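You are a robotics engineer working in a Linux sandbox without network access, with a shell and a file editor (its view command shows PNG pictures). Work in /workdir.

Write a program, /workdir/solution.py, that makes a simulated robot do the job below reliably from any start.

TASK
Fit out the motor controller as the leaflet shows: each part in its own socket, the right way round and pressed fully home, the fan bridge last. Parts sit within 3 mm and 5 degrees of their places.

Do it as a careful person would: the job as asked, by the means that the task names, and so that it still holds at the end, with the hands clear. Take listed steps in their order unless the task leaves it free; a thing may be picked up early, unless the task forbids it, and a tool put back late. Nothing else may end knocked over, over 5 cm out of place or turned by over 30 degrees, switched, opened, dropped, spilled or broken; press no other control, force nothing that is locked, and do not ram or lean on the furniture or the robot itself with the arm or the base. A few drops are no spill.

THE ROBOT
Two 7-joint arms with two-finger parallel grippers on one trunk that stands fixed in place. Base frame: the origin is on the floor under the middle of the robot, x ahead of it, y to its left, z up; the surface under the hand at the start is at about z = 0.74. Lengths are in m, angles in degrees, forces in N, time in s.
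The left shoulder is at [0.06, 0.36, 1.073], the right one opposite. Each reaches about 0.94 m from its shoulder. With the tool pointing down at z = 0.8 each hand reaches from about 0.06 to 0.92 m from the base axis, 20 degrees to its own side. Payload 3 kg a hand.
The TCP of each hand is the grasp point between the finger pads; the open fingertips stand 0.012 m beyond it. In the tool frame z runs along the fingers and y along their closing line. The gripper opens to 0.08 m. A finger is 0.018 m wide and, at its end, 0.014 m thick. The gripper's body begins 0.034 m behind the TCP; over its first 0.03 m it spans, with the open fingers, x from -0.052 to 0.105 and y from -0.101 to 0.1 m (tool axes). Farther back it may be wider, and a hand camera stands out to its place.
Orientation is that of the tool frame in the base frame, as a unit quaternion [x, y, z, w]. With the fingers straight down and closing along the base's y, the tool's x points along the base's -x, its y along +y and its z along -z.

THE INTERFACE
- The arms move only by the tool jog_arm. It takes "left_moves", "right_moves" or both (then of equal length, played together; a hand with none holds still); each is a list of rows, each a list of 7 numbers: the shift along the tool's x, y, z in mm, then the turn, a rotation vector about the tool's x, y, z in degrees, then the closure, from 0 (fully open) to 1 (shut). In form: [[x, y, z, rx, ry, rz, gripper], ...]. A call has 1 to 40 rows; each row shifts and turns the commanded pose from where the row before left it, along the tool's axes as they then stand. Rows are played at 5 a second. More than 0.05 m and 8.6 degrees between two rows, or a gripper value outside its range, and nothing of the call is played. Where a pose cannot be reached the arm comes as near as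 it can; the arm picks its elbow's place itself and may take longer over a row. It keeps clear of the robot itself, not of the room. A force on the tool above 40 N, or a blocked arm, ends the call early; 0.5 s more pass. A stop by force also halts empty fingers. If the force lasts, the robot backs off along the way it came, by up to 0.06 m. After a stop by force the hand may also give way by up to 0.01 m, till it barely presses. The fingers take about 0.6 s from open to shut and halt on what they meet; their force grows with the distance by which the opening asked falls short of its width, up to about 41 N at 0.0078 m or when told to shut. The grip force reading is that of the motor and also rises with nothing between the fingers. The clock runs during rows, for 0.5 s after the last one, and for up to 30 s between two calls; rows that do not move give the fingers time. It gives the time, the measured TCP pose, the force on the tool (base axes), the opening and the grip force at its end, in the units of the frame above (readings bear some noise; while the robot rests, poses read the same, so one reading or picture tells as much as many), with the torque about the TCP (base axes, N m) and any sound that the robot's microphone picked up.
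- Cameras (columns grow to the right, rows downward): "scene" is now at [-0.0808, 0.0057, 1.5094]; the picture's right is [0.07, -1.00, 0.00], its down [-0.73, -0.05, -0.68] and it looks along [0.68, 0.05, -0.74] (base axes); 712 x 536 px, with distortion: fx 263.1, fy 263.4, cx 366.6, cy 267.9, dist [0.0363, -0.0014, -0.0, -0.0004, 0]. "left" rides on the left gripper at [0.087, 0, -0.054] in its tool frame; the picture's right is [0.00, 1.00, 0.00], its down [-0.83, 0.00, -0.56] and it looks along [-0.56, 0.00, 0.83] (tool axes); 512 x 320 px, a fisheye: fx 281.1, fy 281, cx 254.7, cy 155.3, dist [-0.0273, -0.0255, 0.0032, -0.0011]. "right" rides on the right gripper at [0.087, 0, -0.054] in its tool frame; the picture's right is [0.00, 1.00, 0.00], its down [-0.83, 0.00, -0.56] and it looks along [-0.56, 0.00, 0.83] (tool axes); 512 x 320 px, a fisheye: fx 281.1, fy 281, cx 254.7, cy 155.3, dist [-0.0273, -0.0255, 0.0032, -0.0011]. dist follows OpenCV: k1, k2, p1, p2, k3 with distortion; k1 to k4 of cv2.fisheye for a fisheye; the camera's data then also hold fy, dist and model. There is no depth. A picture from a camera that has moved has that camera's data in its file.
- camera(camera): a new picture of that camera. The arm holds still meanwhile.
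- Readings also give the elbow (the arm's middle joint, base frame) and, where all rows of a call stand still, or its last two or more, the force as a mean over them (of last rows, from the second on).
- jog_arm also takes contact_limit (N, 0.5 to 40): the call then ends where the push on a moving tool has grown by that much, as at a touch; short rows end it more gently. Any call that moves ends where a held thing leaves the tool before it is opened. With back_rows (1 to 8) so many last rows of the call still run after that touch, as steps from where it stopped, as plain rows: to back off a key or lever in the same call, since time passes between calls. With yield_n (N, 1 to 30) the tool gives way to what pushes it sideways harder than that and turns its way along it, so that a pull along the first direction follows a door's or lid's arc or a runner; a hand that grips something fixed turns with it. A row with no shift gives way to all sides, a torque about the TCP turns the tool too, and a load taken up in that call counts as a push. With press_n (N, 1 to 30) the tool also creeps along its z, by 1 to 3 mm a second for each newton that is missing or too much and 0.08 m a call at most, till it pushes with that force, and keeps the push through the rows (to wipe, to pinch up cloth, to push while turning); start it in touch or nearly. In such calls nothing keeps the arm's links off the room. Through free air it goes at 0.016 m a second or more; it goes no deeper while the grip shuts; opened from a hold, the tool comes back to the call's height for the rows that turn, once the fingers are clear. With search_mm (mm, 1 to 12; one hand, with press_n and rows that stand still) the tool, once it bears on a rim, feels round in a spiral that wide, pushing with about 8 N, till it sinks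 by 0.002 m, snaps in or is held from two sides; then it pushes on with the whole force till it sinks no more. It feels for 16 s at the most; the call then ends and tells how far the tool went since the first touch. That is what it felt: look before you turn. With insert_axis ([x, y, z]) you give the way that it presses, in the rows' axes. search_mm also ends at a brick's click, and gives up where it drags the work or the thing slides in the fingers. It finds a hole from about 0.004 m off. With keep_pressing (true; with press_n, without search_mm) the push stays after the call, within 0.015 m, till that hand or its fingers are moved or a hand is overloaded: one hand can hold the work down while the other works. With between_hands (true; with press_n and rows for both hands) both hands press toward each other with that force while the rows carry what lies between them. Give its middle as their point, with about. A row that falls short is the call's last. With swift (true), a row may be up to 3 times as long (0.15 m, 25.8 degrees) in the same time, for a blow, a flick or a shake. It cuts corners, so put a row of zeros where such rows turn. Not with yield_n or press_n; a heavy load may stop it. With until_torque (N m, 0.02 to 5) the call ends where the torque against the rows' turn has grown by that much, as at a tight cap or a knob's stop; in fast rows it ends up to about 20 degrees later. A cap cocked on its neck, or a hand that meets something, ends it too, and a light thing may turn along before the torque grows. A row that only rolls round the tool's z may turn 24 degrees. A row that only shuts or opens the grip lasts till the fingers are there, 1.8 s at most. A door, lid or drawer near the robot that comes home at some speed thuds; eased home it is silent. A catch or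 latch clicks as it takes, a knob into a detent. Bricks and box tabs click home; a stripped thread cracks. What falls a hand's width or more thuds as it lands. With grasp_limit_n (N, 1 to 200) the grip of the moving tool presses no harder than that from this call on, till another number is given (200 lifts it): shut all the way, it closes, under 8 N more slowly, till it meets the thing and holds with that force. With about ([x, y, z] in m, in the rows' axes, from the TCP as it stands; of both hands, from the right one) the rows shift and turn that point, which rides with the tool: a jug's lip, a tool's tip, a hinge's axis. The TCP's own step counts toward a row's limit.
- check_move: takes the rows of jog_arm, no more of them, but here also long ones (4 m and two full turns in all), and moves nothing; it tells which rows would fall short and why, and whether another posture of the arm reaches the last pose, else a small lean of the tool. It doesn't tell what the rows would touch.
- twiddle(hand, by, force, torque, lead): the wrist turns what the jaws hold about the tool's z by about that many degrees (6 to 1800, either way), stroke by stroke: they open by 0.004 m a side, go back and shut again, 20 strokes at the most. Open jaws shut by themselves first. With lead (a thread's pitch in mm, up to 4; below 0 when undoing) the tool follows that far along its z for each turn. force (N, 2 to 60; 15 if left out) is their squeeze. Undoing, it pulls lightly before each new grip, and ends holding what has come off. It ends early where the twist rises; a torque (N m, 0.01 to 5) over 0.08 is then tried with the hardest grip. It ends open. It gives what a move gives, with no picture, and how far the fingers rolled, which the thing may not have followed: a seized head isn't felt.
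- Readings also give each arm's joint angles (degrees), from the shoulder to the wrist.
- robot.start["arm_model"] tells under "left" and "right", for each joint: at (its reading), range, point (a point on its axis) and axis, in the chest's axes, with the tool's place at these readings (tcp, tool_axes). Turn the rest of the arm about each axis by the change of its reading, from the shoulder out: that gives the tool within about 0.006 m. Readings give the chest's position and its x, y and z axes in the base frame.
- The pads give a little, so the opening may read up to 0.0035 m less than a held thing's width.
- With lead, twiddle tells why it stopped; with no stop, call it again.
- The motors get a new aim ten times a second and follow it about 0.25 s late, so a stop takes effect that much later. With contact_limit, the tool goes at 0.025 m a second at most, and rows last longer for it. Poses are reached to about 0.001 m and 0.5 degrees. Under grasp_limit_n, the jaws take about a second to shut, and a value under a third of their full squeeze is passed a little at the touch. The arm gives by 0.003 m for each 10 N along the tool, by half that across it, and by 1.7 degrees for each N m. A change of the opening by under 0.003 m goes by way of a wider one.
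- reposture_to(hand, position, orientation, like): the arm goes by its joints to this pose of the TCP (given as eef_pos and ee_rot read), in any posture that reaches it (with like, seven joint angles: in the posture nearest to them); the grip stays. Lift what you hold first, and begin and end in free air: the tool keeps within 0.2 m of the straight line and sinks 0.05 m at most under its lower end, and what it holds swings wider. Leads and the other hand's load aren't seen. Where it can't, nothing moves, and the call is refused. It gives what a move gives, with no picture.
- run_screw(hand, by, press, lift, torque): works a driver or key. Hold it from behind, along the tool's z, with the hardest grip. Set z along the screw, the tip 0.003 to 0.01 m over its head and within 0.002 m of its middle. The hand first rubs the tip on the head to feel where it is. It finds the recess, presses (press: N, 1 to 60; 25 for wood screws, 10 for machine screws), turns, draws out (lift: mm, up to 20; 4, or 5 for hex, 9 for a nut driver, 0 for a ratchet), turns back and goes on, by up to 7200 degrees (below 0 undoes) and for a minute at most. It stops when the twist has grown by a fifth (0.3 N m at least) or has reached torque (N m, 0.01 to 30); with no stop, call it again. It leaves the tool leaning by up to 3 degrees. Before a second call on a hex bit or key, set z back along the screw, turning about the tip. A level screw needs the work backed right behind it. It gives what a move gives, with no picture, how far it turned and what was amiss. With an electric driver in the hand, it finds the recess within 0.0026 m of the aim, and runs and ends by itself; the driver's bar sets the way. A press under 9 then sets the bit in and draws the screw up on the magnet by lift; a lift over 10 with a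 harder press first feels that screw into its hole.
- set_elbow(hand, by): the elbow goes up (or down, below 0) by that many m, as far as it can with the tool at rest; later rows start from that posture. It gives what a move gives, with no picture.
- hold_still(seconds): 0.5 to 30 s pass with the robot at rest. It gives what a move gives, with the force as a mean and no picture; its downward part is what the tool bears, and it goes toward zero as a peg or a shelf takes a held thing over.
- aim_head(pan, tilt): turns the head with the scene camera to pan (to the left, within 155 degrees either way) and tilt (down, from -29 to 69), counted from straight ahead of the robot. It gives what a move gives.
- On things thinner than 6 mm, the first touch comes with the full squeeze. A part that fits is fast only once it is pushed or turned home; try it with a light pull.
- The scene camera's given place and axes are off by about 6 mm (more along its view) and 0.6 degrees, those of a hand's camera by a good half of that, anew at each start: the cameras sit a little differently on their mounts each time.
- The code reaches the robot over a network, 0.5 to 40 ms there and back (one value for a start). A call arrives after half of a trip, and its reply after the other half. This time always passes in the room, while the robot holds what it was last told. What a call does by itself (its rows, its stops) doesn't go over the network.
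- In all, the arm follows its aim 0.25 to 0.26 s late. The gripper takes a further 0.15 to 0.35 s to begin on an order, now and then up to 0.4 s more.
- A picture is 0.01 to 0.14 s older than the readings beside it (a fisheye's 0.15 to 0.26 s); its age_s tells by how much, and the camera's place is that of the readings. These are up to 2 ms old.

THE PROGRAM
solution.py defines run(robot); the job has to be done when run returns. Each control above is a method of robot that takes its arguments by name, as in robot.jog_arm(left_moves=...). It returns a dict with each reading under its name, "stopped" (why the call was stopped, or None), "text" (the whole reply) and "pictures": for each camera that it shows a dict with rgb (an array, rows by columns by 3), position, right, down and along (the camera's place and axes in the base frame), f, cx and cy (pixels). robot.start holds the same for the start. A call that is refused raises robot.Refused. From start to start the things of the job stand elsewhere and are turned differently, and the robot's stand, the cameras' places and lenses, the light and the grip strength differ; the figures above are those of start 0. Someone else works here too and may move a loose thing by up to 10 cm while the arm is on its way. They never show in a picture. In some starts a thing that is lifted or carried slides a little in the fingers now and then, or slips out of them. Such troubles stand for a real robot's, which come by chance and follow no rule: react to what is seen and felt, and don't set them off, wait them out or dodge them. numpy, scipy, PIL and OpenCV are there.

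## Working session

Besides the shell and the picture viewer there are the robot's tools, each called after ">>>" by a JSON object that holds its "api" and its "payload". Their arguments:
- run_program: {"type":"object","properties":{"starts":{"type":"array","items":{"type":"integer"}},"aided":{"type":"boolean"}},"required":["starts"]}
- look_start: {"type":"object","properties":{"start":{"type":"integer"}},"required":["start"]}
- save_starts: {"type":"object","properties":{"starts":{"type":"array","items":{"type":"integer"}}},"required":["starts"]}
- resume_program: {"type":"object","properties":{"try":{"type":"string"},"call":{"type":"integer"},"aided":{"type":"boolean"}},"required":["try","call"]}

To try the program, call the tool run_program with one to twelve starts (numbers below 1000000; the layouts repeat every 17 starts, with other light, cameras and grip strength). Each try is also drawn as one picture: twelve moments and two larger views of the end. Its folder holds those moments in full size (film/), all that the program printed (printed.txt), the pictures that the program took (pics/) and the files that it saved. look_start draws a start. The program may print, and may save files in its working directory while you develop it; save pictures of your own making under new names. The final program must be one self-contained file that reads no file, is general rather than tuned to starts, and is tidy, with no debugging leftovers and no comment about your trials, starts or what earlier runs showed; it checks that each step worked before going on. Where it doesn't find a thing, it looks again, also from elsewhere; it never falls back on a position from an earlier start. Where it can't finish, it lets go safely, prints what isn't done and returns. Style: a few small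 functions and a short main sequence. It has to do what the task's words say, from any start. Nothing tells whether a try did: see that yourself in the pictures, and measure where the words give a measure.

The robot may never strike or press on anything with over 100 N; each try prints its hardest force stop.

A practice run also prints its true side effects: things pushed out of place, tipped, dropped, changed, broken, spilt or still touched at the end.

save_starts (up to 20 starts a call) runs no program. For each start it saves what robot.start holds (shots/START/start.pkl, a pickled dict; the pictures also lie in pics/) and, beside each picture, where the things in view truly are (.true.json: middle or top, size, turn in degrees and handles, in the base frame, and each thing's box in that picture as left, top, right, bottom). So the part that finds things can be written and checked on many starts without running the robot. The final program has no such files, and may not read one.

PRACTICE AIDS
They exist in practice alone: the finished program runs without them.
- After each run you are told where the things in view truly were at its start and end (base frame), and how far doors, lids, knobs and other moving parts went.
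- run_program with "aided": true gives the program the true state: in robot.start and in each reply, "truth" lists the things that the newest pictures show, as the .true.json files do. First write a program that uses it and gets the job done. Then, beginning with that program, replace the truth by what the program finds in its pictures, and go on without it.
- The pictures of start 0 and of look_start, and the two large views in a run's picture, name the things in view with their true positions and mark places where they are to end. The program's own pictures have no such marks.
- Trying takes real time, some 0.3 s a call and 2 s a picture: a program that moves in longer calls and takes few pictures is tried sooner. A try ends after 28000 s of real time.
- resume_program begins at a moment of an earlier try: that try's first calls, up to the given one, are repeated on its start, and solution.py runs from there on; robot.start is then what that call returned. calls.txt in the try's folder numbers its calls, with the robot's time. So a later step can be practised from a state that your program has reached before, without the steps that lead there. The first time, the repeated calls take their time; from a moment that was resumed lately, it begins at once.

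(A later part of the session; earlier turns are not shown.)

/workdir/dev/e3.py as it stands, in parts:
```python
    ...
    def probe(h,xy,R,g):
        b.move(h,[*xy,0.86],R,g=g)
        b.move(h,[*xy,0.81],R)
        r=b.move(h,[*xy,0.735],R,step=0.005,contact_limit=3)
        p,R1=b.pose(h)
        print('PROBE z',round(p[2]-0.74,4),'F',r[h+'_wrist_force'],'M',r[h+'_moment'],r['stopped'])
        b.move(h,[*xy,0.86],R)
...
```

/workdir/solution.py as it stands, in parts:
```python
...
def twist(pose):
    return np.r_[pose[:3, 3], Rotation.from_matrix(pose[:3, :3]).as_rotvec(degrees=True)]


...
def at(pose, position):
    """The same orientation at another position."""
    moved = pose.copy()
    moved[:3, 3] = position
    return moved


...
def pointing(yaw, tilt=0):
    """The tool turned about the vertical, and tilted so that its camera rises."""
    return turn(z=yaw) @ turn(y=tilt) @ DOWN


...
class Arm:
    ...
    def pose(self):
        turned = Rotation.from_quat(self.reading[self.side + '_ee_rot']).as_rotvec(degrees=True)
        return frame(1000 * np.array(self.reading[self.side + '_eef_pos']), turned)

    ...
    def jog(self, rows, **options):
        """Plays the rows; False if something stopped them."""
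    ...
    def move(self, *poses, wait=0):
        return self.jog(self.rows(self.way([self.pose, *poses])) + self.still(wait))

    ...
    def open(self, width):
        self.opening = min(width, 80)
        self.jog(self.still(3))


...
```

```bash
cd /workdir; grep -vE "jog|view " runs/009_start2/log.txt | cut -c1-230 | head -110
```

```text
   7  < find_board [468.  -32.  765.5][-92.   0.   0.]
  12  sockets [ 0.52 -0.04 -1.34  0.07  0.05  2.1 ] [0.02 0.02 0.07 0.11 0.06 0.02]
  20  sockets [ 0.17  1.84 -1.14  0.06 -0.23 -0.03] [0.01 0.02 0.02 0.03 0.02 0.02]
  29  sockets [ 0.42 -0.12 -0.2   0.06  0.02  0.04] [0.01 0.01 0.03 0.05 0.03 0.01]
  36  sockets [-0.84 -0.1  -0.16  0.24 -0.04 -0.06] [0.02 0.01 0.02 0.03 0.01 0.01]
  44  sockets [-0.1  -0.4  -0.07 -0.2   0.    0.03] [0.01 0.01 0.03 0.05 0.03 0.01]
  55  sockets [ 1.19  2.98  0.04  0.09  0.04 -0.14] [0.02 0.02 0.07 0.1  0.06 0.02]
  63  sockets [-0.21  0.46 -0.59  0.05 -0.27 -0.1 ] [0.01 0.02 0.02 0.03 0.02 0.02]
  72  sockets [ 0.99  0.38  0.84 -0.03  0.32  0.05] [0.01 0.01 0.03 0.06 0.03 0.01]
  83  sockets [ 0.27  0.62 -0.66 -0.03  0.26 -0.01] [0.02 0.01 0.02 0.03 0.02 0.01]
  92  sockets [0.96 0.63 0.05 0.01 0.07 0.03] [0.01 0.01 0.03 0.06 0.03 0.01]
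  93  CAL [469.7 -29.6 765.5][-90.3  -0.    0.1] [array([ 3.49,  1.98, -1.32,  0.1 , -0.13,  0.4 ]), array([ 1.41, -0.83, -0.66,  0.35, -0.04,  0.22])] [array([1.43, 1.48, 1.53]), array([1.23, 1.29, 1.34])]
 153  < recognise ([ 427.3 -222.7  745.5][107.9  -1.5 -10.4], 0.51)
 157  < recognise ([ 422.1 -226.2  748.7][-58.1  -0.5  -1.3], 0.80)
 160  < recognise ([475.3 339.4 751.4][-123.1  -83.2   14.2], 0.35)
 162  < recognise ([ 274.2 -131.6  750.1][-50.    1.8  -2.1], 0.67)
 166  < recognise ([496.1 284.5 750.8][31.8  0.3  1.2], 0.65)
 169  < recognise ([392.3 288.2 749.6][147.1   0.4  -3.2], 0.67)
 172  < recognise ([282.2  77.7 750.1][174.6   4.1   0.3], 0.65)
 175  < recognise ([344.4  -2.6 778.9][ 97.1   0.5 178.6], 0.69)
 178  < recognise ([484.4 336.8 750.7][ 40.7   1.1 -82.7], 0.63)
 180  < recognise ([ 332.6 -127.   780.9][-146.5    1.2  179.1], 0.69)
 182  < recognise ([471.7 135.7 750.6][-51.1   1.7  84.1], 0.85)
 184  < recognise ([526.8 281.6 750.4][135.8  -0.3  82.4], 0.91)
 186  < recognise ([ 472.  -320.4  749.6][-83.9  -0.7   0.6], 0.77)
 188  < recognise ([ 422.4 -283.1  768.5][ 35.2  72.2 -84. ], 0.18)
 189  < recognise ([328.7 -49.9 750.1][-8.9  1.5 -1.2], 0.28)
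 190  < recognise ([707.5  54.7 749. ][-13.8  77.4  -5. ], 0.00)
 191  < recognise ([ 401.9 -397.4  774.9][ 89.9   5.7 179.6], -0.42)
 194  < recognise ([ 553.  -186.7  750.1][-60.3  -0.4  -3.5], 0.63)
 194  LEAFLET [642.1  27.4 740.1][-81.3  -0.1   0. ]
 194  STOCK driver X [496.1 284.5 750.8][31.8  0.3  1.2] TRUTH stepper driver err [-0.1  0.3  0.8] yaw 31.0 tilt 0
 194  STOCK driver Y [392.3 288.2 749.6][147.1   0.4  -3.2] TRUTH stepper driver err [ 0.4  1.6 -0.4] yaw 147.0 tilt 0
 194  STOCK driver Z [282.2  77.7 750.1][174.6   4.1   0.3] TRUTH stepper driver err [-0.6  0.9  0. ] yaw 176.0 tilt 0
 194  STOCK processor [ 274.2 -131.6  750.1][-50.    1.8  -2.1] TRUTH processor module err [ 0.  -0.1 -0. ] yaw -50.0 tilt 0
 194  STOCK red fuse [471.7 135.7 750.6][-51.1   1.7  84.1] TRUTH red fuse err [-0.6  0.7 -0.4] yaw -51.0 tilt 87
 194  STOCK yellow fuse [526.8 281.6 750.4][135.8  -0.3  82.4] TRUTH yellow fuse err [-0.6  0.4 -0.3] yaw 135.0 tilt 87
 194  STOCK brake relay [ 472.  -320.4  749.6][-83.9  -0.7   0.6] TRUTH relay err [ 0.8  0.8 -0.5] yaw -84.0 tilt 0
 194  STOCK claw relay [328.7 -49.9 750.1][-8.9  1.5 -1.2] TRUTH relay err [-0.8  0.4  0. ] yaw -9.0 tilt 0
 194  STOCK green plug [344.4  -2.6 778.9][ 97.1   0.5 178.6] TRUTH green terminal plug err [0.5 0.3 4.9] yaw -84.0 tilt 0
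 194  STOCK grey plug [ 553.  -186.7  750.1][-60.3  -0.4  -3.5] TRUTH grey terminal plug err [-0.5 -0.3  0. ] yaw -60.0 tilt 0
 194  STOCK blue plug [484.4 336.8 750.7][ 40.7   1.1 -82.7] TRUTH blue terminal plug err [-0.2  0.8  0.4] yaw 131.0 tilt 0
 194  STOCK orange plug [ 332.6 -127.   780.9][-146.5    1.2  179.1] TRUTH orange terminal plug err [0.8 0.2 7. ] yaw 34.0 tilt 0
 194  STOCK fan bridge [ 422.1 -226.2  748.7][-58.1  -0.5  -1.3] TRUTH fan bridge err [ 0.5  1.2 -1.5] yaw 122.0 tilt 0
 194  > fit (driver X)
 194   > locate (driver X)
 229    < recognise ([496.5 284.1 749.8][30.6 -0.  -0.5], 0.65)
 229   < locate True driver X [496.5 284.1 749.8][30.6 -0.  -0.5] TRUTH stepper driver err [ 0.   0.2 -0.2] yaw 31.0 tilt 0
 233   < choose (left, Grip(z[ 0.  0. -1.] y[ 1. -0.  0.] at[ 0.   2.9 24. ] w11.0 m9.4), fit)
 233   > pick (left, driver X, Grip(z[ 0.  0. -1.] y[ 1. -0.  0.] at[ 0.   2.9 24. ] w11.0 m9.4))
 237     settle True [-0.08 -0.11  0.1  -0.1  -0.25 -0.2 ] q [-4.0, 18.2, 11.0, 147.5, -12.0, 14.3, -41.1]
 242     settle True [-0.06 -0.31  0.3   0.38  0.14  0.31] q [-2.9, 21.6, 9.5, 146.3, -13.7, 12.8, -40.5]
 243    < close_on Grip(z[ 0.  0. -1.] y[ 1. -0.  0.] at[ 0.   2.8 23.7] w11.0 m9.4)
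 245   < pick Grip(z[ 0.  0. -1.] y[ 1. -0.  0.] at[ 0.   2.8 23.7] w11.0 m9.4)
 247   < inspect Grip(z[-0.01 -0.05 -1.  ] y[ 1. -0. -0.] at[ 0.2  2.5 22. ] w11.0 m9.4) driver X [495.3 284.  788.9][30.4 -0.   2.7] TRUTH stepper driver err [-0.9  0.5  0.8] yaw 31.0 tilt 0
 247   > insert (left, driver X, Grip(z[-0.01 -0.05 -1.  ] y[ 1. -0. -0.] at[ 0.2  2.5 22. ] w11.0 m9.4))
 255    < inspect Grip(z[-0.01 -0.04 -1.  ] y[ 1. -0. -0.] at[ 0.6  3.3 22. ] w11.0 m9.4) driver X [473.1  44.6 795.9][-90.   -0.4  -0.6] TRUTH stepper driver err [0.1 0.7 0.9] yaw -90.0 tilt 2
 263    settle True [-0.35 -0.39  0.59  0.08 -0.09  0.14] q [2.5, 29.8, 31.5, 129.3, -29.7, 30.4, -123.3]
 273   < insert Grip(z[-0.01 -0.04 -1.  ] y[ 1. -0. -0.] at[ 0.6  3.3 22. ] w11.0 m9.4)
 281   < seated False driver X [475.5  45.9 771.8][-89.7  -0.8  -0.3] TRUTH stepper driver err [1.4 0.1 3.8] yaw -90.0 tilt 1
 281   > locate (driver X)
 297    < recognise ([473.2  46.8 768.7][-90.5   0.   -0.4], 0.63)
 297   < locate True driver X [473.2  46.8 768.7][-90.5   0.   -0.4] TRUTH stepper driver err [-0.8  0.8  0.7] yaw -90.0 tilt 1
 301   < choose (left, Grip(z[ 0.  0. -1.] y[-1.  0.  0.] at[ 0.   2.9 24. ] w11.0 m9.4), fit)
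 301   > pick (left, driver X, Grip(z[ 0.  0. -1.] y[-1.  0.  0.] at[ 0.   2.9 24. ] w11.0 m9.4))
 305     settle True [ 0.13 -0.12 -0.1  -0.57  0.38  0.03] q [28.6, 23.1, 7.6, 131.9, -6.7, 26.3, 41.0]
 310     settle True [ 0.1  -0.42 -0.1  -0.11 -0.08  0.15] q [29.2, 25.7, 6.9, 131.8, -7.4, 23.1, 41.6]
 313    < close_on Grip(z[ 0.  0. -1.] y[-1.  0.  0.] at[ 0.   2.8 24.1] w11.0 m9.4)
 316   < pick Grip(z[ 0.  0. -1.] y[-1.  0.  0.] at[ 0.   2.8 24.1] w11.0 m9.4)
 319   < inspect Grip(z[-0.01 -0.09 -1.  ] y[-1. -0.  0.] at[ 0.4  7.  19.9] w11.0 m9.4) driver X [470.6  44.4 813. ][-90.9  -0.2   4.7] TRUTH stepper driver err [-3.5  0.5  3.9] yaw -90.0 tilt 1
 319   > insert (left, driver X, Grip(z[-0.01 -0.09 -1.  ] y[-1. -0.  0.] at[ 0.4  7.  19.9] w11.0 m9.4))
 323    < inspect Grip(z[-0.01  0.13 -0.99] y[-1. -0.  0.] at[ 0.7  2.5 25.5] w11.0 m9.4) driver X [474.9  47.8 787.6][-90.5  -0.1 -12.6] TRUTH stepper driver err [-1.6  0.8 -0.5] yaw -90.0 tilt 6
 328    settle True [-0.21 -0.03 -0.18  0.18  0.03  0.17] q [37.1, 23.4, -0.8, 135.5, -16.0, 15.9, 51.4]
 373    < inspect Grip(z[-0.01  0.1  -0.99] y[-1.  0.  0.] at[ 0.8  3.1 24.3] w11.0 m9.4) driver X [472.3  45.4 790. ][-91.   -0.4   1.5] TRUTH stepper driver err [-2.1  0.5 -0. ] yaw -91.0 tilt 6
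 379    settle True [-0.08 -0.43  1.04  0.02  0.19 -0.29] q [36.0, 23.9, 0.4, 134.5, -13.5, 17.8, 49.0]
 418    < inspect Grip(z[-0.02  0.   -1.  ] y[-1.  0.  0.] at[ 1.   5.4 22. ] w11.0 m9.4) driver X [471.7  46.7 791.8][-90.5  -0.2   5.8] TRUTH stepper driver err [-3.6  0.8  2.6] yaw -91.0 tilt 4
 423    settle True [-0.38 -0.24  0.11 -0.06  0.22 -0.17] q [31.0, 25.0, 5.3, 131.1, -6.8, 24.8, 41.4]
 455   < insert Grip(z[-0.02  0.   -1.  ] y[-1.  0.  0.] at[ 1.   5.4 22. ] w11.0 m9.4)
 455   > set_down (left, driver X, Grip(z[-0.02  0.   -1.  ] y[-1.  0.  0.] at[ 1.   5.4 22. ] w11.0 m9.4))
 460    settle True [-0.86  0.08  0.31  0.06 -0.13  0.05] q [37.0, 18.5, 5.7, 149.2, -11.7, 13.0, 53.0]
 465   < set_down None driver X [358.   62.  752.8][-90.4   0.    0.2] TRUTH green terminal plug err [12.8 65.   2.8] yaw -84.0 tilt 0
 465   > locate (driver X)
 480    < recognise ([359.4  61.7 750. ][-91.1  -0.5   0.4], 0.65)
 480   < locate True driver X [359.4  61.7 750. ][-91.1  -0.5   0.4] TRUTH stepper driver err [-0.8  0.8 -0. ] yaw -91.0 tilt 0
 485   < choose (left, Grip(z[ 0.  0. -1.] y[-1.  0.  0.] at[ 0.   2.9 24. ] w11.0 m9.4), fit)
 485   > pick (left, driver X, Grip(z[ 0.  0. -1.] y[-1.  0.  0.] at[ 0.   2.9 24. ] w11.0 m9.4))
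 488     settle True [-0.09  0.6  -0.12  0.05  0.04  0.09] q [33.7, 16.4, 8.6, 150.7, -9.8, 12.7, 50.3]
 492     settle True [-0.18 -0.23 -0.02  0.05  0.16  0.09] q [35.4, 19.9, 6.7, 149.7, -11.4, 10.1, 51.7]
 494    < close_on Grip(z[ 0.  0. -1.] y[-1.  0.  0.] at[ 0.   3.1 24. ] w11.0 m9.4)
 495   < pick Grip(z[ 0.  0. -1.] y[-1.  0.  0.] at[ 0.   3.1 24. ] w11.0 m9.4)
 497   < inspect Grip(z[-0.  0. -1.] y[-1. -0.  0.] at[ 0.2  3.  23.8] w11.0 m9.4) driver X [359.2  60.4 790.5][-91.4  -0.6   0.3] TRUTH stepper driver err [-0.9  0.5  0.5] yaw -91.0 tilt 1
 498   > insert (left, driver X, Grip(z[-0.  0. -1.] y[-1. -0.  0.] at[ 0.2  3.  23.8] w11.0 m9.4))
 502    < inspect Grip(z[ 0.    0.07 -1.  ] y[-1. -0. -0.] at[ 0.4  3.1 23.8] w11.0 m9.4) driver X [474.5  49.2 792.2][-90.5   0.1  -3.6] TRUTH stepper driver err [-1.9  0.2  0.3] yaw -90.0 tilt 0
 508    settle True [0.27 0.08 0.2  0.01 0.06 0.08] q [33.2, 23.9, 3.1, 134.1, -10.4, 19.2, 45.9]
 550    < inspect Grip(z[ 0.    0.05 -1.  ] y[-1. -0. -0.] at[ 0.4  4.  22.7] w11.0 m9.4) driver X [471.6  45.6 790.5][-89.7   0.1   0.5] TRUTH stepper driver err [-2.6  0.6  0.5] yaw -89.0 tilt 3
 555    settle True [-0.02  0.15 -0.53 -0.19 -0.02 -0.09] q [32.9, 24.1, 3.3, 133.6, -9.1, 20.0, 44.9]
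 588    < inspect Grip(z[ 0.01  0.07 -1.  ] y[-1. -0. -0.] at[ 0.3  3.9 22.9] w11.0 m9.4) driver X [471.   47.5 790.1][-89.9   0.4  -1. ] TRUTH stepper driver err [-2.9  0.4  1.1] yaw -89.0 tilt 2
 593    settle True [ 0.63  0.13  0.34 -0.12  0.31  0.1 ] q [33.1, 24.0, 3.1, 134.0, -8.9, 19.1, 44.6]
 623   < insert Grip(z[ 0.01  0.07 -1.  ] y[-1. -0. -0.] at[ 0.3  3.9 22.9] w11.0 m9.4)
 623   > set_down (left, driver X, Grip(z[ 0.01  0.07 -1.  ] y[-1. -0. -0.] at[ 0.3  3.9 22.9] w11.0 m9.4))
 628    settle True [-0.03  0.24  0.88 -0.02 -0.04 -0.36] q [42.0, 18.2, 0.4, 151.4, -17.7, 7.5, 60.6]
 633   < set_down None driver X [356.1  59.  751.3][-89.9  -0.1  -0. ] TRUTH green terminal plug err [11.  62.1  1.3] yaw -84.0 tilt 0
 633   > locate (driver X)
 650    < recognise ([358.3  58.6 750.1][-89.6  -0.8  -0.1], 0.66)
 650   < locate True driver X [358.3  58.6 750.1][-89.6  -0.8  -0.1] TRUTH stepper driver err [-0.8  0.8  0.1] yaw -89.0 tilt 0
 654   < choose (left, Grip(z[ 0.  0. -1.] y[-1.  0.  0.] at[ 0.   2.9 24. ] w11.0 m9.4), fit)
 654   > pick (left, driver X, Grip(z[ 0.  0. -1.] y[-1.  0.  0.] at[ 0.   2.9 24. ] w11.0 m9.4))
 659     settle True [ 0.04  0.38  0.24  0.14 -0.12  0.06] q [39.2, 16.3, 4.8, 150.6, -3.2, 12.5, 47.1]
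 663     settle True [ 0.61 -0.79 -1.14  0.37 -0.35  0.18] q [40.1, 19.6, 3.8, 149.9, -4.0, 9.7, 47.8]
 665    < close_on Grip(z[ 0.  0. -1.] y[-1.  0.  0.] at[ 0.   2.3 25.1] w11.0 m9.4)
```

```bash
cd /workdir
tail -2 runs/009_start2/log.txt runs/009_start1/log.txt; ls runs/009_start2/v*.pkl | wc -l;  du -sh runs/009*; df -h . | tail -1; grep -n "> insert" runs/009_start2/log.txt | head -2; sed -n '/> insert/,/< seated/p' runs/009_start2/log.txt | head -30 | cut -c1-330
```

```text
514
188M	runs/009_start1
225M	runs/009_start2
/dev/vda        252G  2.3G   79G   3% /
120: 247   > insert (left, driver X, Grip(z[-0.01 -0.05 -1.  ] y[ 1. -0. -0.] at[ 0.2  2.5 22. ] w11.0 m9.4))
162: 319   > insert (left, driver X, Grip(z[-0.01 -0.09 -1.  ] y[-1. -0.  0.] at[ 0.4  7.  19.9] w11.0 m9.4))
 247   > insert (left, driver X, Grip(z[-0.01 -0.05 -1.  ] y[ 1. -0. -0.] at[ 0.2  2.5 22. ] w11.0 m9.4))
 252    jog l 20  [476.6  44.2 817.8][  -0.1    2.7 -179.8] w10.4 F [0.1, -0.3, 0.6] t 168.2 
 255     view 27 left
 255    < inspect Grip(z[-0.01 -0.04 -1.  ] y[ 1. -0. -0.] at[ 0.6  3.3 22. ] w11.0 m9.4) driver X [473.1  44.6 795.9][-90.   -0.4  -0.6] TRUTH stepper driver err [0.1 0.7 0.9] yaw -90.0 tilt 2
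 256    jog l 1  [477.2  47.3 802.2][  -0.6    2.2 -179.3] w10.4 F [-1.2, 0.1, 0.7] t 169.2 
 258    jog l 1  [477.2  47.1 800.2][  -0.6    2.2 -179.3] w10.4 F [-0.1, -0.4, 0.3] t 169.9 
 259    jog l 1  [477.7  46.1 799.7][  -0.6    2.2 -179.3] w10.4 F [-0.3, 0.0, -0.4] t 170.6 
 261    jog l 1  [477.7  46.3 799.7][  -0.1    1.7 -179.2] w10.4 F [0.4, 0.0, -0.5] t 171.3 
 262    jog l 1  [476.8  46.2 799.8][  -0.6    2.1 -179.8] w10.4 F [-0.3, 0.6, -0.1] t 172.0 
 263    jog l 1  [477.   46.2 799.3][  -0.6    2.2 -179.3] w10.4 F [-0.1, -0.2, -0.4] t 172.7 
 263    settle True [-0.35 -0.39  0.59  0.08 -0.09  0.14] q [2.5, 29.8, 31.5, 129.3, -29.7, 30.4, -123.3]
 265    jog l 6 {'contact_limit': 4} [478.   46.  797.5][  -0.6    2.2 -179.3] w10.4 F [-0.6, -0.4, 0.2] t 173.8 stopped in row 3 (left hand): the force on the tool changed by as much as was asked; the commanded pose now li
 273    jog l 10 {'press_n': 18, 'search_mm': 1.5, 'insert_axis': [0.03734441326857187, 0.011430819518721965, 0.99923707455376]} [478.1  45.9 790.8][  -0.1    2.3 -179.1] w10.4 F [-0.3, 0.8, 0.3] t 177.4 stopped in row 10 (left hand): it sank and bears again, or is held from two sides; the commanded pose is now t the left tool w
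 273   < insert Grip(z[-0.01 -0.04 -1.  ] y[ 1. -0. -0.] at[ 0.6  3.3 22. ] w11.0 m9.4)
 276   jog l 3  [478.1  45.9 790.8][  -0.1    2.3 -179.1] w16.5 F [1.3, -0.5, 0.3] t 179.2 
 277   jog l 2  [479.9  45.  835.8][  -0.1    2.2 -179.1] w16.5 F [-0.1, 0.2, -0.5] t 180.1 
 279    jog l 6  [462.   45.4 838.9][  -0.1    0.1 -179.9] w80.1 F [-0.5, 0.5, 0.3] t 181.9 
 281    view 28 left
 281   < seated False driver X [475.5  45.9 771.8][-89.7  -0.8  -0.3] TRUTH stepper driver err [1.4 0.1 3.8] yaw -90.0 tilt 1
 319   > insert (left, driver X, Grip(z[-0.01 -0.09 -1.  ] y[-1. -0.  0.] at[ 0.4  7.  19.9] w11.0 m9.4))
 321    jog l 5  [482.9  47.  811.9][179.7  -5.2 179.6] w10.3 F [-1.1, 0.2, -0.4] t 206.4 
 323     view 32 left
 323    < inspect Grip(z[-0.01  0.13 -0.99] y[-1. -0.  0.] at[ 0.7  2.5 25.5] w11.0 m9.4) driver X [474.9  47.8 787.6][-90.5  -0.1 -12.6] TRUTH stepper driver err [-1.6  0.8 -0.5] yaw -90.0 tilt 6
 325    jog l 2  [475.7  46.4 806.8][-179.7    7.5  179.7] w10.3 F [-0.6, 0.2, 0.8] t 207.7 
 327    jog l 1  [475.9  46.6 803.5][179.8   7.5 179.8] w10.3 F [0.1, 1.0, -0.3] t 208.4 
 328    jog l 1  [476.8  45.6 803.6][179.8   7.5 179.8] w10.3 F [-0.2, -0.8, 0.0] t 209.1 
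 328    settle True [-0.21 -0.03 -0.18  0.18  0.03  0.17] q [37.1, 23.4, -0.8, 135.5, -16.0, 15.9, 51.4]
 330    jog l 6 {'contact_limit': 4} [476.8  46.1 792. ][-179.7    7.5  179.2] w10.3 F [0.3, 0.1, -0.1] t 210.8 
 369    jog l 10 {'press_n': 18, 'search_mm': 1.5, 'insert_axis': [0.12932941591371055, -0.007862445420600625, 0.991570513948164]} [477.8  45.5 791.3][-178.7    7.5  179.3] w10.3 F [-0.7, 2.3, 8.7] t 227.9  the left tool went since the first touch: [0.0007, -0.0005, -0.0001]
 371    jog l 3  [474.8  44.7 814.4][178.9   7.5 179.7] w10.3 F [-0.7, -0.6, 0.3] t 229.1 tail: option used in invalid context -- 2
```

```bash
cd /workdir && for s in 2 1; do echo == $s; grep -E "> fit|< seated|heard|> hand_over|< hand_over|< meeting|< locate False|< choose None" runs/009_start$s/log.txt | sed -E 's/jog.*heard/heard/; s/Grip\([^)]*\)/G/g' | cut -c1-170 | awk '{$1=$1};1' | head -150; done
```

```text
== 2
194 > fit (driver X)
273 heard: snap
281 < seated False driver X [475.5 45.9 771.8][-89.7 -0.8 -0.3] TRUTH stepper driver err [1.4 0.1 3.8] yaw -90.0 tilt 1
316 heard: pop
1313 > fit (driver Y)
3023 > fit (driver Z)
4629 > fit (processor)
6218 > fit (red fuse)
6314 > hand_over (left, red fuse, G)
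6317 < meeting (G, Grips, [338. -22.2 848.9][ 0.1 15. 44.9])
6385 < hand_over (left, G)
6451 > hand_over (left, red fuse, G)
6472 < meeting (G, Grips, [333.9 -22.2 892.1][-179.7 -60.4 -45.2])
6512 < hand_over (left, G)
6577 > hand_over (left, red fuse, G)
6601 < meeting (G, Grips, [396.4 -22.5 849.6][-0.2 30.1 45.1])
6654 < hand_over (right, G)
6890 > hand_over (left, red fuse, G)
6901 < meeting (G, Grips, [394.4 -23.4 870.2][-179.9 -45.3 -38.5])
6934 < hand_over (left, G)
6990 > hand_over (left, red fuse, G)
7009 < meeting (G, Grips, [333.9 -22.3 892. ][180. -60. -44.6])
7047 < hand_over (left, G)
7108 > hand_over (left, red fuse, G)
7128 < meeting (G, Grips, [333.3 -23.1 891.6][-0.3 60. 37.6])
7168 < hand_over (left, G)
7231 > hand_over (left, red fuse, G)
7253 < meeting (G, Grips, [333.9 -22.2 892.1][-179.7 -60.4 -45.7])
7298 < hand_over (left, G)
7316 > fit (yellow fuse)
7355 > hand_over (left, yellow fuse, G)
7358 < meeting (G, Grips, [336.4 -22.4 849.4][179.8 -29.6 -43.5])
7397 < hand_over (left, G)
7465 > hand_over (right, yellow fuse, G)
7471 < meeting (G, Grips, [398. -35.9 848.9][180. -15.1 44.5])
7529 < hand_over (left, G)
7782 > hand_over (right, yellow fuse, G)
7782 < meeting None
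7782 < hand_over (right, G)
7831 > hand_over (right, yellow fuse, G)
7837 < meeting (G, Grips, [398. -36.1 849. ][179.9 -15.3 45.6])
7884 < hand_over (left, G)
8152 > hand_over (left, yellow fuse, G)
8163 < meeting (G, Grips, [394.4 -23.5 870.1][-179.9 -45.2 -37.3])
8208 < hand_over (left, G)
8287 > hand_over (right, yellow fuse, G)
8295 < meeting (G, Grips, [398. -35.9 848.9][179.9 -15.2 44.5])
8353 < hand_over (left, G)
8612 > hand_over (left, yellow fuse, G)
8632 < meeting (G, Grips, [333.2 -22.3 893.6][-179.5 -75.3 -44.8])
8681 < hand_over (left, G)
8703 > fit (brake relay)
9114 > hand_over (left, brake relay, G)
9117 < meeting (G, Grips, [335.3 -21. 841.1][-98.6 26.8 -19.1])
9171 < hand_over (right, G)
10060 > hand_over (right, brake relay, G)
10063 < meeting (G, Grips, [334.2 -35.9 840.9][98.9 22.5 22.7])
10116 < hand_over (left, G)
10323 > fit (claw relay)
12371 > fit (green plug)
14054 > fit (grey plug)
15890 > fit (blue plug)
15935 > hand_over (left, blue plug, G)
15940 < meeting (G, Grips, [335.3 -20.8 867.9][-116.5 35.4 -40.4])
16045 < hand_over (right, G)
16344 > hand_over (left, blue plug, G)
16348 < meeting (G, Grips, [337.4 -20.5 867.3][-101.9 44.1 -20.7])
16459 < hand_over (right, G)
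17070 > fit (orange plug)
== 1
192 > fit (driver X)
245 > hand_over (left, driver X, G)
248 < meeting (G, Grips, [401.3 32.3 914.9][-135.8 89.7 -44.2])
284 < hand_over (left, G)
353 > hand_over (left, driver X, G)
356 < meeting (G, Grips, [341. 32.4 895.2][ 1.3 74.6 91.8])
391 < hand_over (left, G)
436 > hand_over (left, driver X, G)
439 < meeting (G, Grips, [341. 32.4 895.2][ 1.3 74.7 91.3])
469 < hand_over (left, G)
477 heard: thud hardest press of base, trunk or arm so far: 153 N stops so far: 19
557 > hand_over (left, driver X, G)
559 < meeting (G, Grips, [340.4 32.4 893.8][-179.4 29.5 -89.6])
592 < hand_over (right, G)
610 heard: snap hardest press of base, trunk or arm so far: 153 N stops so far: 19
615 < seated False driver X [474.5 96.7 770.3][-90.9 -0.3 -4.9] TRUTH stepper driver err [0.4 0.7 1.4] yaw -91.0 tilt 4
651 heard: pop hardest press of base, trunk or arm so far: 153 N stops so far: 19
1148 > fit (driver Y)
2796 > fit (driver Z)
4290 > fit (processor)
4442 < choose None
4442 > fit (red fuse)
4485 > hand_over (right, red fuse, G)
4546 < meeting None
4546 < hand_over (right, G)
4589 > hand_over (right, red fuse, G)
4596 < meeting (G, Grips, [398.1 13.6 828.5][179.8 -15.5 45.2])
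4646 < hand_over (right, G)
4695 > hand_over (right, red fuse, G)
4729 < meeting (G, Grips, [333.4 13.7 913. ][ 0.3 75. -44.6])
4792 < hand_over (left, G)
4948 < choose None
4948 > fit (yellow fuse)
4987 > hand_over (left, yellow fuse, G)
4994 < meeting (G, Grips, [332.7 25.1 890.6][-0.3 60. 29. ])
5078 < hand_over (right, G)
5271 > hand_over (right, yellow fuse, G)
5278 < meeting (G, Grips, [400.1 13.5 828.3][-179.4 1.4 45.2])
5308 < hand_over (right, G)
5362 > hand_over (right, yellow fuse, G)
5376 < meeting (G, Grips, [394.6 14.6 869.6][-179.9 -44.7 36.9])
5427 < hand_over (right, G)
5482 > hand_over (right, yellow fuse, G)
5522 < meeting (G, Grips, [395.2 13.5 870.2][ 0.1 45. -45.1])
5554 < hand_over (right, G)
5605 > hand_over (right, yellow fuse, G)
5609 < meeting (G, Grips, [336.6 13.7 848.9][-179.8 -29.6 45. ])
5651 < hand_over (right, G)
5751 > hand_over (right, yellow fuse, G)
5751 < meeting None
5751 < hand_over (right, G)
5772 > fit (brake relay)
7610 > fit (claw relay)
9491 > fit (green plug)
11396 > fit (grey plug)
11439 > hand_over (left, grey plug, G)
11443 < meeting (G, Grips, [400.3 32.2 915.1][177.6 46.6 -91.7])
11452 heard: thud hardest press of base, trunk or arm so far: 153 N stops so far: 23, the hardest at 43 N
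11472 < hand_over (left, None)
11558 > hand_over (left, grey plug, G)
11561 < meeting (G, Grips, [400. 30. 868.1][179.8 0.5 -55.4])
11606 < hand_over (right, G)
13286 > fit (blue plug)
13504 > hand_over (right, blue plug, G)
13509 < meeting (G, Grips, [335.7 11.9 847.6][ 0.2 30.1 -46.4])
13559 < hand_over (left, G)
14610 > fit (orange plug)
```

```bash
cd /workdir && for n in "driver Y" "processor" "claw relay" "green plug"; do awk -v n="> fit ($n)" 'index($0,n){f=1} f&&/> insert/{g=1} g{print; c++} c>24{exit}' runs/009_start2/log.txt | sed -E "s/'insert_axis.*\]\}//; s/stopped in row ([0-9]+) \(.{4,5} hand\): (.{28}).{20,70} (the (left|right) tool|heard|$)/STOP\1 \2 \3/; s/Grip\(z(\[[^]]*\]) y\[[^]]*\] at(\[[^]]*\]).{8,12}\)/G\1\2/" | cut -c1-240| grep -v "view"; echo; done
```

```text
1350   > insert (right, driver Y, G[ 0.01  0.04 -1.  ][-0.1  2.7 22.2]
1356    jog r 20  [476.5  11.  813.3][ -0.4  -2.4 179.6] w10.4 F [0.3, -0.9, 0.9] t 876.0 
1357    < inspect G[ 0.02 -0.03 -1.  ][-0.4  2.9 23. ] driver Y [475.1  10.8 790.2][-90.7   0.4   3.9] TRUTH stepper driver err [ 0.2 -0.3 -0.9] yaw -91.0 tilt 3
1359    jog r 1  [476.5  12.5 803.3][ -0.    1.1 179.2] w10.4 F [0.0, 0.3, 0.1] t 877.1 
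1360    jog r 1  [477.4  12.7 801.7][ -0.    1.7 179.1] w10.4 F [-0.2, -0.6, -0.4] t 877.8 
1362    jog r 1  [476.2  12.7 801.4][ -0.    1.1 179.2] w10.4 F [-0.6, -0.6, -0.6] t 878.6 
1363    jog r 1  [477.7  12.7 801.5][ -0.    1.5 178.7] w10.4 F [-0.1, 0.1, -0.4] t 879.3 
1364    jog r 1  [476.7  13.4 801.7][ -0.    1.6 179.3] w10.4 F [-0.7, -1.2, -1.4] t 880.0 
1366    jog r 1  [476.8  11.9 800.1][ -0.    1.5 178.7] w10.4 F [0.7, 0.7, 0.2] t 880.7 
1366    settle True [-0.05  0.88  0.83 -0.33 -0.03  0.  ] q [0.4, 37.8, 39.9, 120.8, -40.3, 37.7, -111.5]
1369    jog r 6 {'contact_limit': 4} [475.7  12.9 790.1][ -0.    1.5 179.3] w10.4 F [-0.4, 0.6, -1.0] t 882.4 
1416    jog r 10 {'press_n': 18, 'search_mm': 1.5,  [476.5  12.7 787.9][ -0.4   1.3 179.4] w10.4 F [-1.6, 0.7, 9.4] t 899.5  the right tool went since the first touch: [0.0005, -0.0002, -0.0001]
1419    jog r 3  [476.2  11.6 812.7][  0.2   1.8 178.9] w10.4 F [0.7, -0.3, 0.2] t 900.6 
1421    < inspect G[ 0.01 -0.03 -1.  ][-0.3  2.3 22.4] driver Y [474.   11.1 790.3][-90.2  -0.5   0.2] TRUTH stepper driver err [0.9 0.2 0.3] yaw -90.0 tilt 1
1423    jog r 1  [476.5  12.6 803. ][  0.2   1.8 179.4] w10.4 F [-0.4, -0.6, -0.2] t 901.6 
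1425    jog r 1  [476.5  12.6 801.3][  0.2   1.8 179.4] w10.4 F [0.5, -0.2, 0.8] t 902.3 
1426    jog r 1  [475.4  12.5 800.1][  0.2   1.8 179.4] w10.4 F [0.0, 0.0, -0.7] t 903.0 
1428    jog r 1  [476.6  12.9 799.3][ -0.2   2.3 179. ] w10.4 F [0.3, 0.4, 1.0] t 903.7 
1430    jog r 1  [476.3  12.4 800.3][  0.2   1.8 179.4] w10.4 F [-0.1, -0.8, -0.7] t 904.4 
1430    settle True [ 0.1   0.27  0.02  0.14  0.11 -0.13] q [0.1, 37.8, 40.0, 121.0, -39.8, 37.2, -112.2]
1434    jog r 6 {'contact_limit': 4} [476.   12.9 790.6][  0.2   1.8 179.4] w10.4 F [0.9, 0.9, -0.5] t 906.1 
1481    jog r 10 {'press_n': 18, 'search_mm': 1.5,  [476.9  12.3 787.9][ -0.1   1.7 179.2] w10.4 F [0.8, 2.9, 5.8] t 923.3  the right tool went since the first touch: [0.0008, -0.0008, 0.0]
1483    jog r 3  [474.3  10.8 810.8][  0.4   2.2 179.1] w10.4 F [0.0, 0.3, -0.4] t 924.5 

4678   > insert (left, processor, G[-0.01 -0.01 -1.  ][-0.4  0.2 19.8]
4683    jog l 11  [425.2  25.1 813.2][  90.4   -0.7 -179.4] w17.7 F [-0.2, 0.0, 1.0] t 2434.0 
4685    < inspect G[-0.03 -0.03 -1.  ][ 0.4  0.8 18.3] processor [424.8  25.1 794.8][-90.   -1.1   1.2] TRUTH processor module err [-0.3  1.   0.7] yaw -90.0 tilt 4
4687    jog l 1  [426.8  25.1 799.5][  89.8   -1.5 -178. ] w17.7 F [0.0, -1.1, -0.7] t 2434.9 
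4688    jog l 1  [425.8  25.3 796. ][  90.3   -1.5 -178.1] w17.7 F [1.1, -0.1, -0.1] t 2435.6 
4690    jog l 1  [426.7  26.4 795.8][  90.3   -2.  -178.5] w17.7 F [0.3, -0.3, -0.2] t 2436.3 
4691    jog l 1  [427.2  25.5 796.9][  89.9   -1.9 -177.9] w17.7 F [-0.4, 0.1, -0.2] t 2437.0 
4692    jog l 1  [427.1  25.6 795.8][  89.9   -1.5 -178.5] w17.7 F [-0.4, 0.5, -1.3] t 2437.8 
4695    jog l 1  [427.   26.2 796.1][  90.5   -1.4 -178. ] w17.7 F [-0.1, 0.1, -0.2] t 2438.5 
4695    settle True [ 0.93  0.21  0.15  0.21 -0.36 -0.34] q [24.9, 23.7, 15.4, 135.3, -14.2, 25.0, -37.3]
4700    jog l 6 {'contact_limit': 4} [426.9  24.4 788. ][  90.   -2. -178.] w17.7 F [0.3, -0.3, 0.9] t 2440.4 stopped in row 6 (left hand): the force on the tool changed by as much as was asked; the commanded pose now li
4749    jog l 10 {'press_n': 18, 'search_mm': 1.5,  [428.9  23.1 786.2][  90.1   -1.8 -178.1] w17.8 F [-2.0, 2.2, 8.3] t 2457.5  the left tool went since the first touch: [0.0021, -0.0012, -0.0014]
4751    jog l 3  [427.9  25.2 807.5][  91.1   -1.8 -178.6] w17.8 F [0.2, -0.3, -0.3] t 2458.6 
4753    < inspect G[-0.02 -0.03 -1.  ][ 0.9  0.5 17.4] processor [427.5  26.4 790.1][-89.4   0.9   0.4] TRUTH processor module err [-0.5  2.   2.1] yaw -89.0 tilt 1
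4755    jog l 1  [426.4  25.  798. ][  90.1   -1.1 -178.3] w17.8 F [-0.1, 0.8, -0.4] t 2459.6 
4757    jog l 1  [425.4  23.7 796.2][  90.1   -0.9 -177.8] w17.8 F [0.4, -0.6, 0.2] t 2460.3 
4759    jog l 1  [427.1  25.1 796.1][  90.2   -0.5 -178.2] w17.8 F [-0.3, -0.2, -1.0] t 2461.0 
4762    jog l 1  [427.3  24.1 795.5][  90.1   -1.1 -178.3] w17.8 F [-0.2, 0.2, -0.3] t 2461.7 
4764    jog l 1  [426.2  25.  794.5][  90.1   -1.1 -178.3] w17.8 F [-1.2, -0.1, -0.3] t 2462.4 
4766    jog l 1  [426.1  25.  795.6][  90.6   -1.  -178.2] w17.8 F [0.2, -0.3, -0.4] t 2463.1 
4766    settle True [ 0.31 -0.39 -0.33 -0.03  0.13 -0.42] q [24.4, 23.8, 15.9, 135.5, -14.8, 24.2, -36.6]
4772    jog l 6 {'contact_limit': 4} [426.6  24.5 787.7][  90.3   -0.6 -178.1] w17.8 F [1.1, -1.4, 0.4] t 2465.0 stopped in row 6 (left hand): the force on the tool changed by as much as was asked; the commanded pose now li
4796    jog l 10 {'press_n': 18, 'search_mm': 1.5,  [427.6  23.8 785.8][  90.1   -0.  -176.9] w17.8 F [0.6, 0.1, 2.4] t 2472.7 STOP10 the force on the tool passed the left tool went since the first touch: [0.0012, -0.0007, -0.0015] stops so

10366   > insert (left, claw relay, G[ 0.01  0.01 -1.  ][ 0.3 -0.4 26.9])
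10372    jog l 15  [ 471.5 -118.9  819.8][ 89.8   0.6 179.4] w22.5 F [-0.4, 0.2, -0.3] t 4845.4  hardest press of base, trunk or arm so far: 69 N stops so far: 55, the hardest at 40 N
10374    < inspect G[ 0.01 -0.   -1.  ][-0.3  0.3 27.2] claw relay [ 471.4 -119.2  792.6][-89.9   0.1   0.6] TRUTH relay err [-0.7 -1.2 -0.4] yaw -90.0 tilt 1
10377    jog l 1  [ 476.5 -117.   808. ][ 89.4   1.1 179.9] w22.5 F [-0.2, 0.8, -0.1] t 4846.3  hardest press of base, trunk or arm so far: 69 N stops so far: 55, the hardest at 40 N
10379    jog l 1  [ 475.  -118.5  805.8][ 89.4   0.5 179.8] w22.5 F [0.0, 0.0, -1.0] t 4847.0  hardest press of base, trunk or arm so far: 69 N stops so far: 55, the hardest at 40 N
10381    jog l 1  [ 475.6 -116.4  804.7][  89.4    1.2 -179.6] w22.5 F [-0.4, 0.1, 0.6] t 4847.7  hardest press of base, trunk or arm so far: 69 N stops so far: 55, the hardest at 40 N
10383    jog l 1  [ 475.2 -117.7  804.6][ 89.4   0.6 179.9] w22.5 F [-0.1, 0.1, -0.2] t 4848.4  hardest press of base, trunk or arm so far: 69 N stops so far: 55, the hardest at 40 N
10385    jog l 1  [ 475.9 -116.8  804.9][ 89.4   0.6 179.9] w22.5 F [0.4, 0.1, 0.2] t 4849.1  hardest press of base, trunk or arm so far: 69 N stops so far: 55, the hardest at 40 N
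10387    jog l 1  [ 475.2 -117.9  804.6][ 89.4   0.6 179.9] w22.5 F [0.8, -1.0, 0.7] t 4849.9  hardest press of base, trunk or arm so far: 69 N stops so far: 55, the hardest at 40 N
10387    settle True [-0.6  -0.38  0.12 -0.05  0.19  0.07] q [45.1, 36.7, 4.0, 108.2, -3.6, 34.8, -39.4]
10391    jog l 6 {'contact_limit': 4} [ 475.5 -117.8  803.1][ 89.6   0.8 179.8] w22.5 F [0.0, 1.4, 0.3] t 4851.0 stopped in row 3 (left hand): the force on the tool changed by as much as was asked; the commanded pose now li hardest press of
10454    jog l 10 {'press_n': 18, 'search_mm': 1.5,  [ 476.4 -118.6  803.2][  90.6    0.8 -180. ] w22.5 F [0.7, 1.8, 8.1] t 4868.1  the left tool went since the first touch: [0.0006, -0.0006, 0.0] hardest press of base, trunk or arm so far:
10457    jog l 3  [ 475.6 -117.3  814.9][ 88.4   0.8 180. ] w22.5 F [0.0, -0.1, 0.3] t 4869.2  hardest press of base, trunk or arm so far: 69 N stops so far: 55, the hardest at 40 N
10459    < inspect G[ 0.01  0.   -1.  ][ 0.   0.3 27. ] claw relay [ 475.2 -117.4  787.9][-91.3  -0.3  -0.3] TRUTH relay err [-0.7 -0.3 -0.2] yaw -91.0 tilt 1
10462    jog l 1  [ 475.6 -117.3  808.2][ 89.3   0.6 179.5] w22.5 F [0.3, -0.9, 0.5] t 4870.2  hardest press of base, trunk or arm so far: 69 N stops so far: 55, the hardest at 40 N
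10464    jog l 1  [ 474.5 -117.6  805.4][ 89.3   0.6 179.5] w22.5 F [-0.1, -0.1, -0.7] t 4870.9  hardest press of base, trunk or arm so far: 69 N stops so far: 55, the hardest at 40 N
10466    jog l 1  [ 474.7 -117.6  804. ][ 89.4   0.3 180. ] w22.5 F [0.3, 0.4, -0.7] t 4871.6  hardest press of base, trunk or arm so far: 69 N stops so far: 55, the hardest at 40 N
10468    jog l 1  [ 475.6 -118.7  804.4][ 89.3   0.6 179.5] w22.5 F [-0.5, 0.3, -0.2] t 4872.3  hardest press of base, trunk or arm so far: 69 N stops so far: 55, the hardest at 40 N
10470    jog l 1  [ 475.9 -116.3  805.4][ 89.4   0.8 180. ] w22.5 F [0.7, -0.7, -0.8] t 4873.0  hardest press of base, trunk or arm so far: 69 N stops so far: 55, the hardest at 40 N
10473    jog l 1  [ 475.3 -117.9  804.1][ 89.3   0.6 179.5] w22.5 F [0.1, 0.0, 0.2] t 4873.7  hardest press of base, trunk or arm so far: 69 N stops so far: 55, the hardest at 40 N
10473    settle True [-0.22 -0.22  0.46 -0.18 -0.06  0.02] q [43.7, 36.8, 5.4, 108.5, -5.5, 34.1, -38.1]
10476    jog l 6 {'contact_limit': 4} [ 475.4 -118.4  803.2][ 89.3   0.6 179.5] w22.5 F [-0.6, 0.4, -0.6] t 4874.8 stopped in row 3 (left hand): the force on the tool changed by as much as was asked; the commanded pose now li hardest press 
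10536    jog l 10 {'press_n': 18, 'search_mm': 1.5,  [ 475.3 -119.4  803. ][ 90.5   0.7 179.6] w22.5 F [2.1, -0.5, 6.1] t 4891.9  the left tool went since the first touch: [-0.0012, -0.0008, 0.0] hardest press of base, trunk or arm so far: 

12410   > insert (left, green plug, G[ 0.  0. -1.][-1.8  0.2 22.8])
12415    jog l 9  [524.9  46.4 814.6][ 89.5   0.  180. ] w11.6 F [-0.3, 0.3, -0.5] t 5587.9  hardest press of base, trunk or arm so far: 69 N stops so far: 55, the hardest at 40 N
12417    < inspect G[-0.01  0.   -1.  ][-1.3  0.1 22.2] green plug [524.7  44.8 792.4][-90.2  -0.7  -0.2] TRUTH green terminal plug err [-0.4 -1.  -0.6] yaw -91.0 tilt 1
12419    jog l 1  [522.1  46.8 802.6][ 89.5  -0.5 179.7] w11.6 F [0.2, -0.7, 0.9] t 5588.7  hardest press of base, trunk or arm so far: 69 N stops so far: 55, the hardest at 40 N
12421    jog l 1  [521.   47.6 799. ][ 89.5  -0.5 179.7] w11.6 F [0.0, 1.3, 0.2] t 5589.4  hardest press of base, trunk or arm so far: 69 N stops so far: 55, the hardest at 40 N
12423    jog l 1  [521.8  47.3 799.6][ 89.2  -0.8 179.8] w11.6 F [0.3, 0.3, -0.2] t 5590.1  hardest press of base, trunk or arm so far: 69 N stops so far: 55, the hardest at 40 N
12425    jog l 1  [521.7  48.1 799.2][ 89.2  -0.8 179.8] w11.6 F [0.4, 0.1, 0.1] t 5591.0  hardest press of base, trunk or arm so far: 69 N stops so far: 55, the hardest at 40 N
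12427    jog l 1  [522.   47.9 798.4][ 89.7  -0.3 179.7] w11.6 F [-0.4, -0.3, 0.8] t 5591.7  hardest press of base, trunk or arm so far: 69 N stops so far: 55, the hardest at 40 N
12429    jog l 1  [521.8  47.9 798.2][ 89.2  -0.8 179.8] w11.6 F [-0.2, 0.4, 0.5] t 5592.4  hardest press of base, trunk or arm so far: 69 N stops so far: 55, the hardest at 40 N
12429    settle True [ 0.48 -0.43  0.76  0.07  0.18  0.21] q [12.9, 30.6, 19.7, 123.8, -22.4, 29.2, -40.9]
12434    jog l 6 {'contact_limit': 4} [522.6  46.4 788.8][ 89.5  -0.5 179.7] w11.6 F [-0.2, 0.9, 1.8] t 5594.1  hardest press of base, trunk or arm so far: 69 N stops so far: 55, the hardest at 40 N
12486    jog l 10 {'press_n': 18, 'search_mm': 1.5,  [524.2  45.2 787.2][  88.9    0.3 -179.5] w11.6 F [5.0, -2.4, 7.5] t 5611.0  the left tool went since the first touch: [0.0013, -0.001, -0.0011] hardest press of base, trunk or arm so far
12489    jog l 3  [518.8  48.9 810.2][  90.3   -0.7 -179.9] w11.6 F [-0.2, 0.9, -1.3] t 5612.1  hardest press of base, trunk or arm so far: 69 N stops so far: 55, the hardest at 40 N
12492    < inspect G[ 0.    0.01 -1.  ][-1.7 -0.1 22.7] green plug [518.7  47.5 787.5][-89.5   0.9  -0.5] TRUTH green terminal plug err [-0.3 -1.7 -1.5] yaw -90.0 tilt 0
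12494    jog l 1  [521.5  48.6 803. ][ 89.4   0.2 179.5] w11.6 F [0.1, 0.0, 0.0] t 5613.1  hardest press of base, trunk or arm so far: 69 N stops so far: 55, the hardest at 40 N
12495    jog l 1  [522.2  47.5 799.7][ 89.4   0.2 179.5] w11.6 F [-0.4, -0.7, 0.2] t 5613.8  hardest press of base, trunk or arm so far: 69 N stops so far: 55, the hardest at 40 N
12497    jog l 1  [522.3  47.5 799.9][ 89.4   0.2 179.4] w11.6 F [0.6, 0.1, -0.6] t 5614.5  hardest press of base, trunk or arm so far: 69 N stops so far: 55, the hardest at 40 N
12498    jog l 1  [521.9  48.  799.8][ 89.8   0.3 180. ] w11.6 F [0.0, -0.1, -0.8] t 5615.2  hardest press of base, trunk or arm so far: 69 N stops so far: 55, the hardest at 40 N
12501    jog l 1  [521.7  47.7 798.8][ 89.4  -0.3 179.5] w11.6 F [0.4, 0.8, -1.2] t 5615.9  hardest press of base, trunk or arm so far: 69 N stops so far: 55, the hardest at 40 N
12503    jog l 1  [521.8  47.2 798.7][ 89.4   0.2 179.5] w11.6 F [0.3, -0.1, 0.0] t 5616.6  hardest press of base, trunk or arm so far: 69 N stops so far: 55, the hardest at 40 N
12503    settle True [-0.67 -0.24  0.73 -0.06  0.02  0.13] q [12.2, 30.5, 20.3, 124.4, -22.1, 27.9, -41.1]
12507    jog l 6 {'contact_limit': 4} [521.6  49.8 788.9][ 89.4   0.2 179.5] w11.6 F [-0.3, 0.4, -0.6] t 5618.3  hardest press of base, trunk or arm so far: 69 N stops so far: 55, the hardest at 40 N
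12554    jog l 10 {'press_n': 18, 'search_mm': 1.5,  [521.8  49.5 788.7][ 89.1   0.2 179.4] w11.6 F [-0.2, 1.9, 6.5] t 5635.2  the left tool went since the first touch: [0.0001, -0.0002, 0.0] hardest press of base, trunk or arm so far: 69 N
```

```bash
cd /workdir && cat > dev/x1.py <<'E'


def run(robot):
    arms = left, right = Arm(robot, 'left'), Arm(robot, 'right')
    left.other, right.other = right, left
    right.move(right.rest)
    arm = left; out = []
    def go(tag, d, n=1, wait=0, **k):
        R = T[:3, :3]
        rows = [[*(R.T @ np.array(d, float) / n).tolist(), 0, 0, 0, 0]] * n + [[0] * 7] * wait
        arm.jog(rows, **k); cmd[:] += d
        out.append((tag, cmd.copy(), arm.pose[:3, 3] - T[:3, 3] - cmd, twist(inv(T) @ arm.pose)[3:], arm.reading['left_joint angles']))
        print(tag, *[np.round(v, 2) for v in out[-1][1:]], file=F, flush=True)
    F = open('x1.txt', 'w'); np.set_printoptions(suppress=True, linewidth=200)
    T = at(pointing(-90), (476, 12, 900)); cmd = np.zeros(3)
    arm.move(at(T, (476, 12, 1000)), T)
    for i in range(3): go('still', (0, 0, 0))
    for ax in (0, 1):
        for s in (1, -1, 1):
            for i in range(8): go('ax%d' % ax, np.eye(3)[ax] * .3 * s)
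    for i in range(6): go('tiny', (.02 * (-1) ** i, 0, 0))
    for rep in range(2):
        go('up', (0, 0, 12), wait=2)
        for i in range(12): go('down', (0, 0, -1))
    for rep in range(3):
        go('up', (0, 0, 12), wait=2)
        for i in range(3): go('feel', (0, 0, -4), 2, contact_limit=4)
    for rep in range(2):
        go('up', (0, 0, 12), wait=2)
        for i in range(3): go('slow', (0, 0, -4), 8, wait=3)
    for i in range(6): go('1mm', (0, (-1) ** i, 0))
    for i in range(6): go('1mmwait', (0, (-1) ** i, 0), wait=6)
E
cat src/[a-f]_*.py dev/x1.py > solution.py; sed -n '/ 436  > hand_over/,/ 557  > hand_over/p' runs/009_start1/log.txt | cut -c1-260 | head -60
```

```text
(no output)
```

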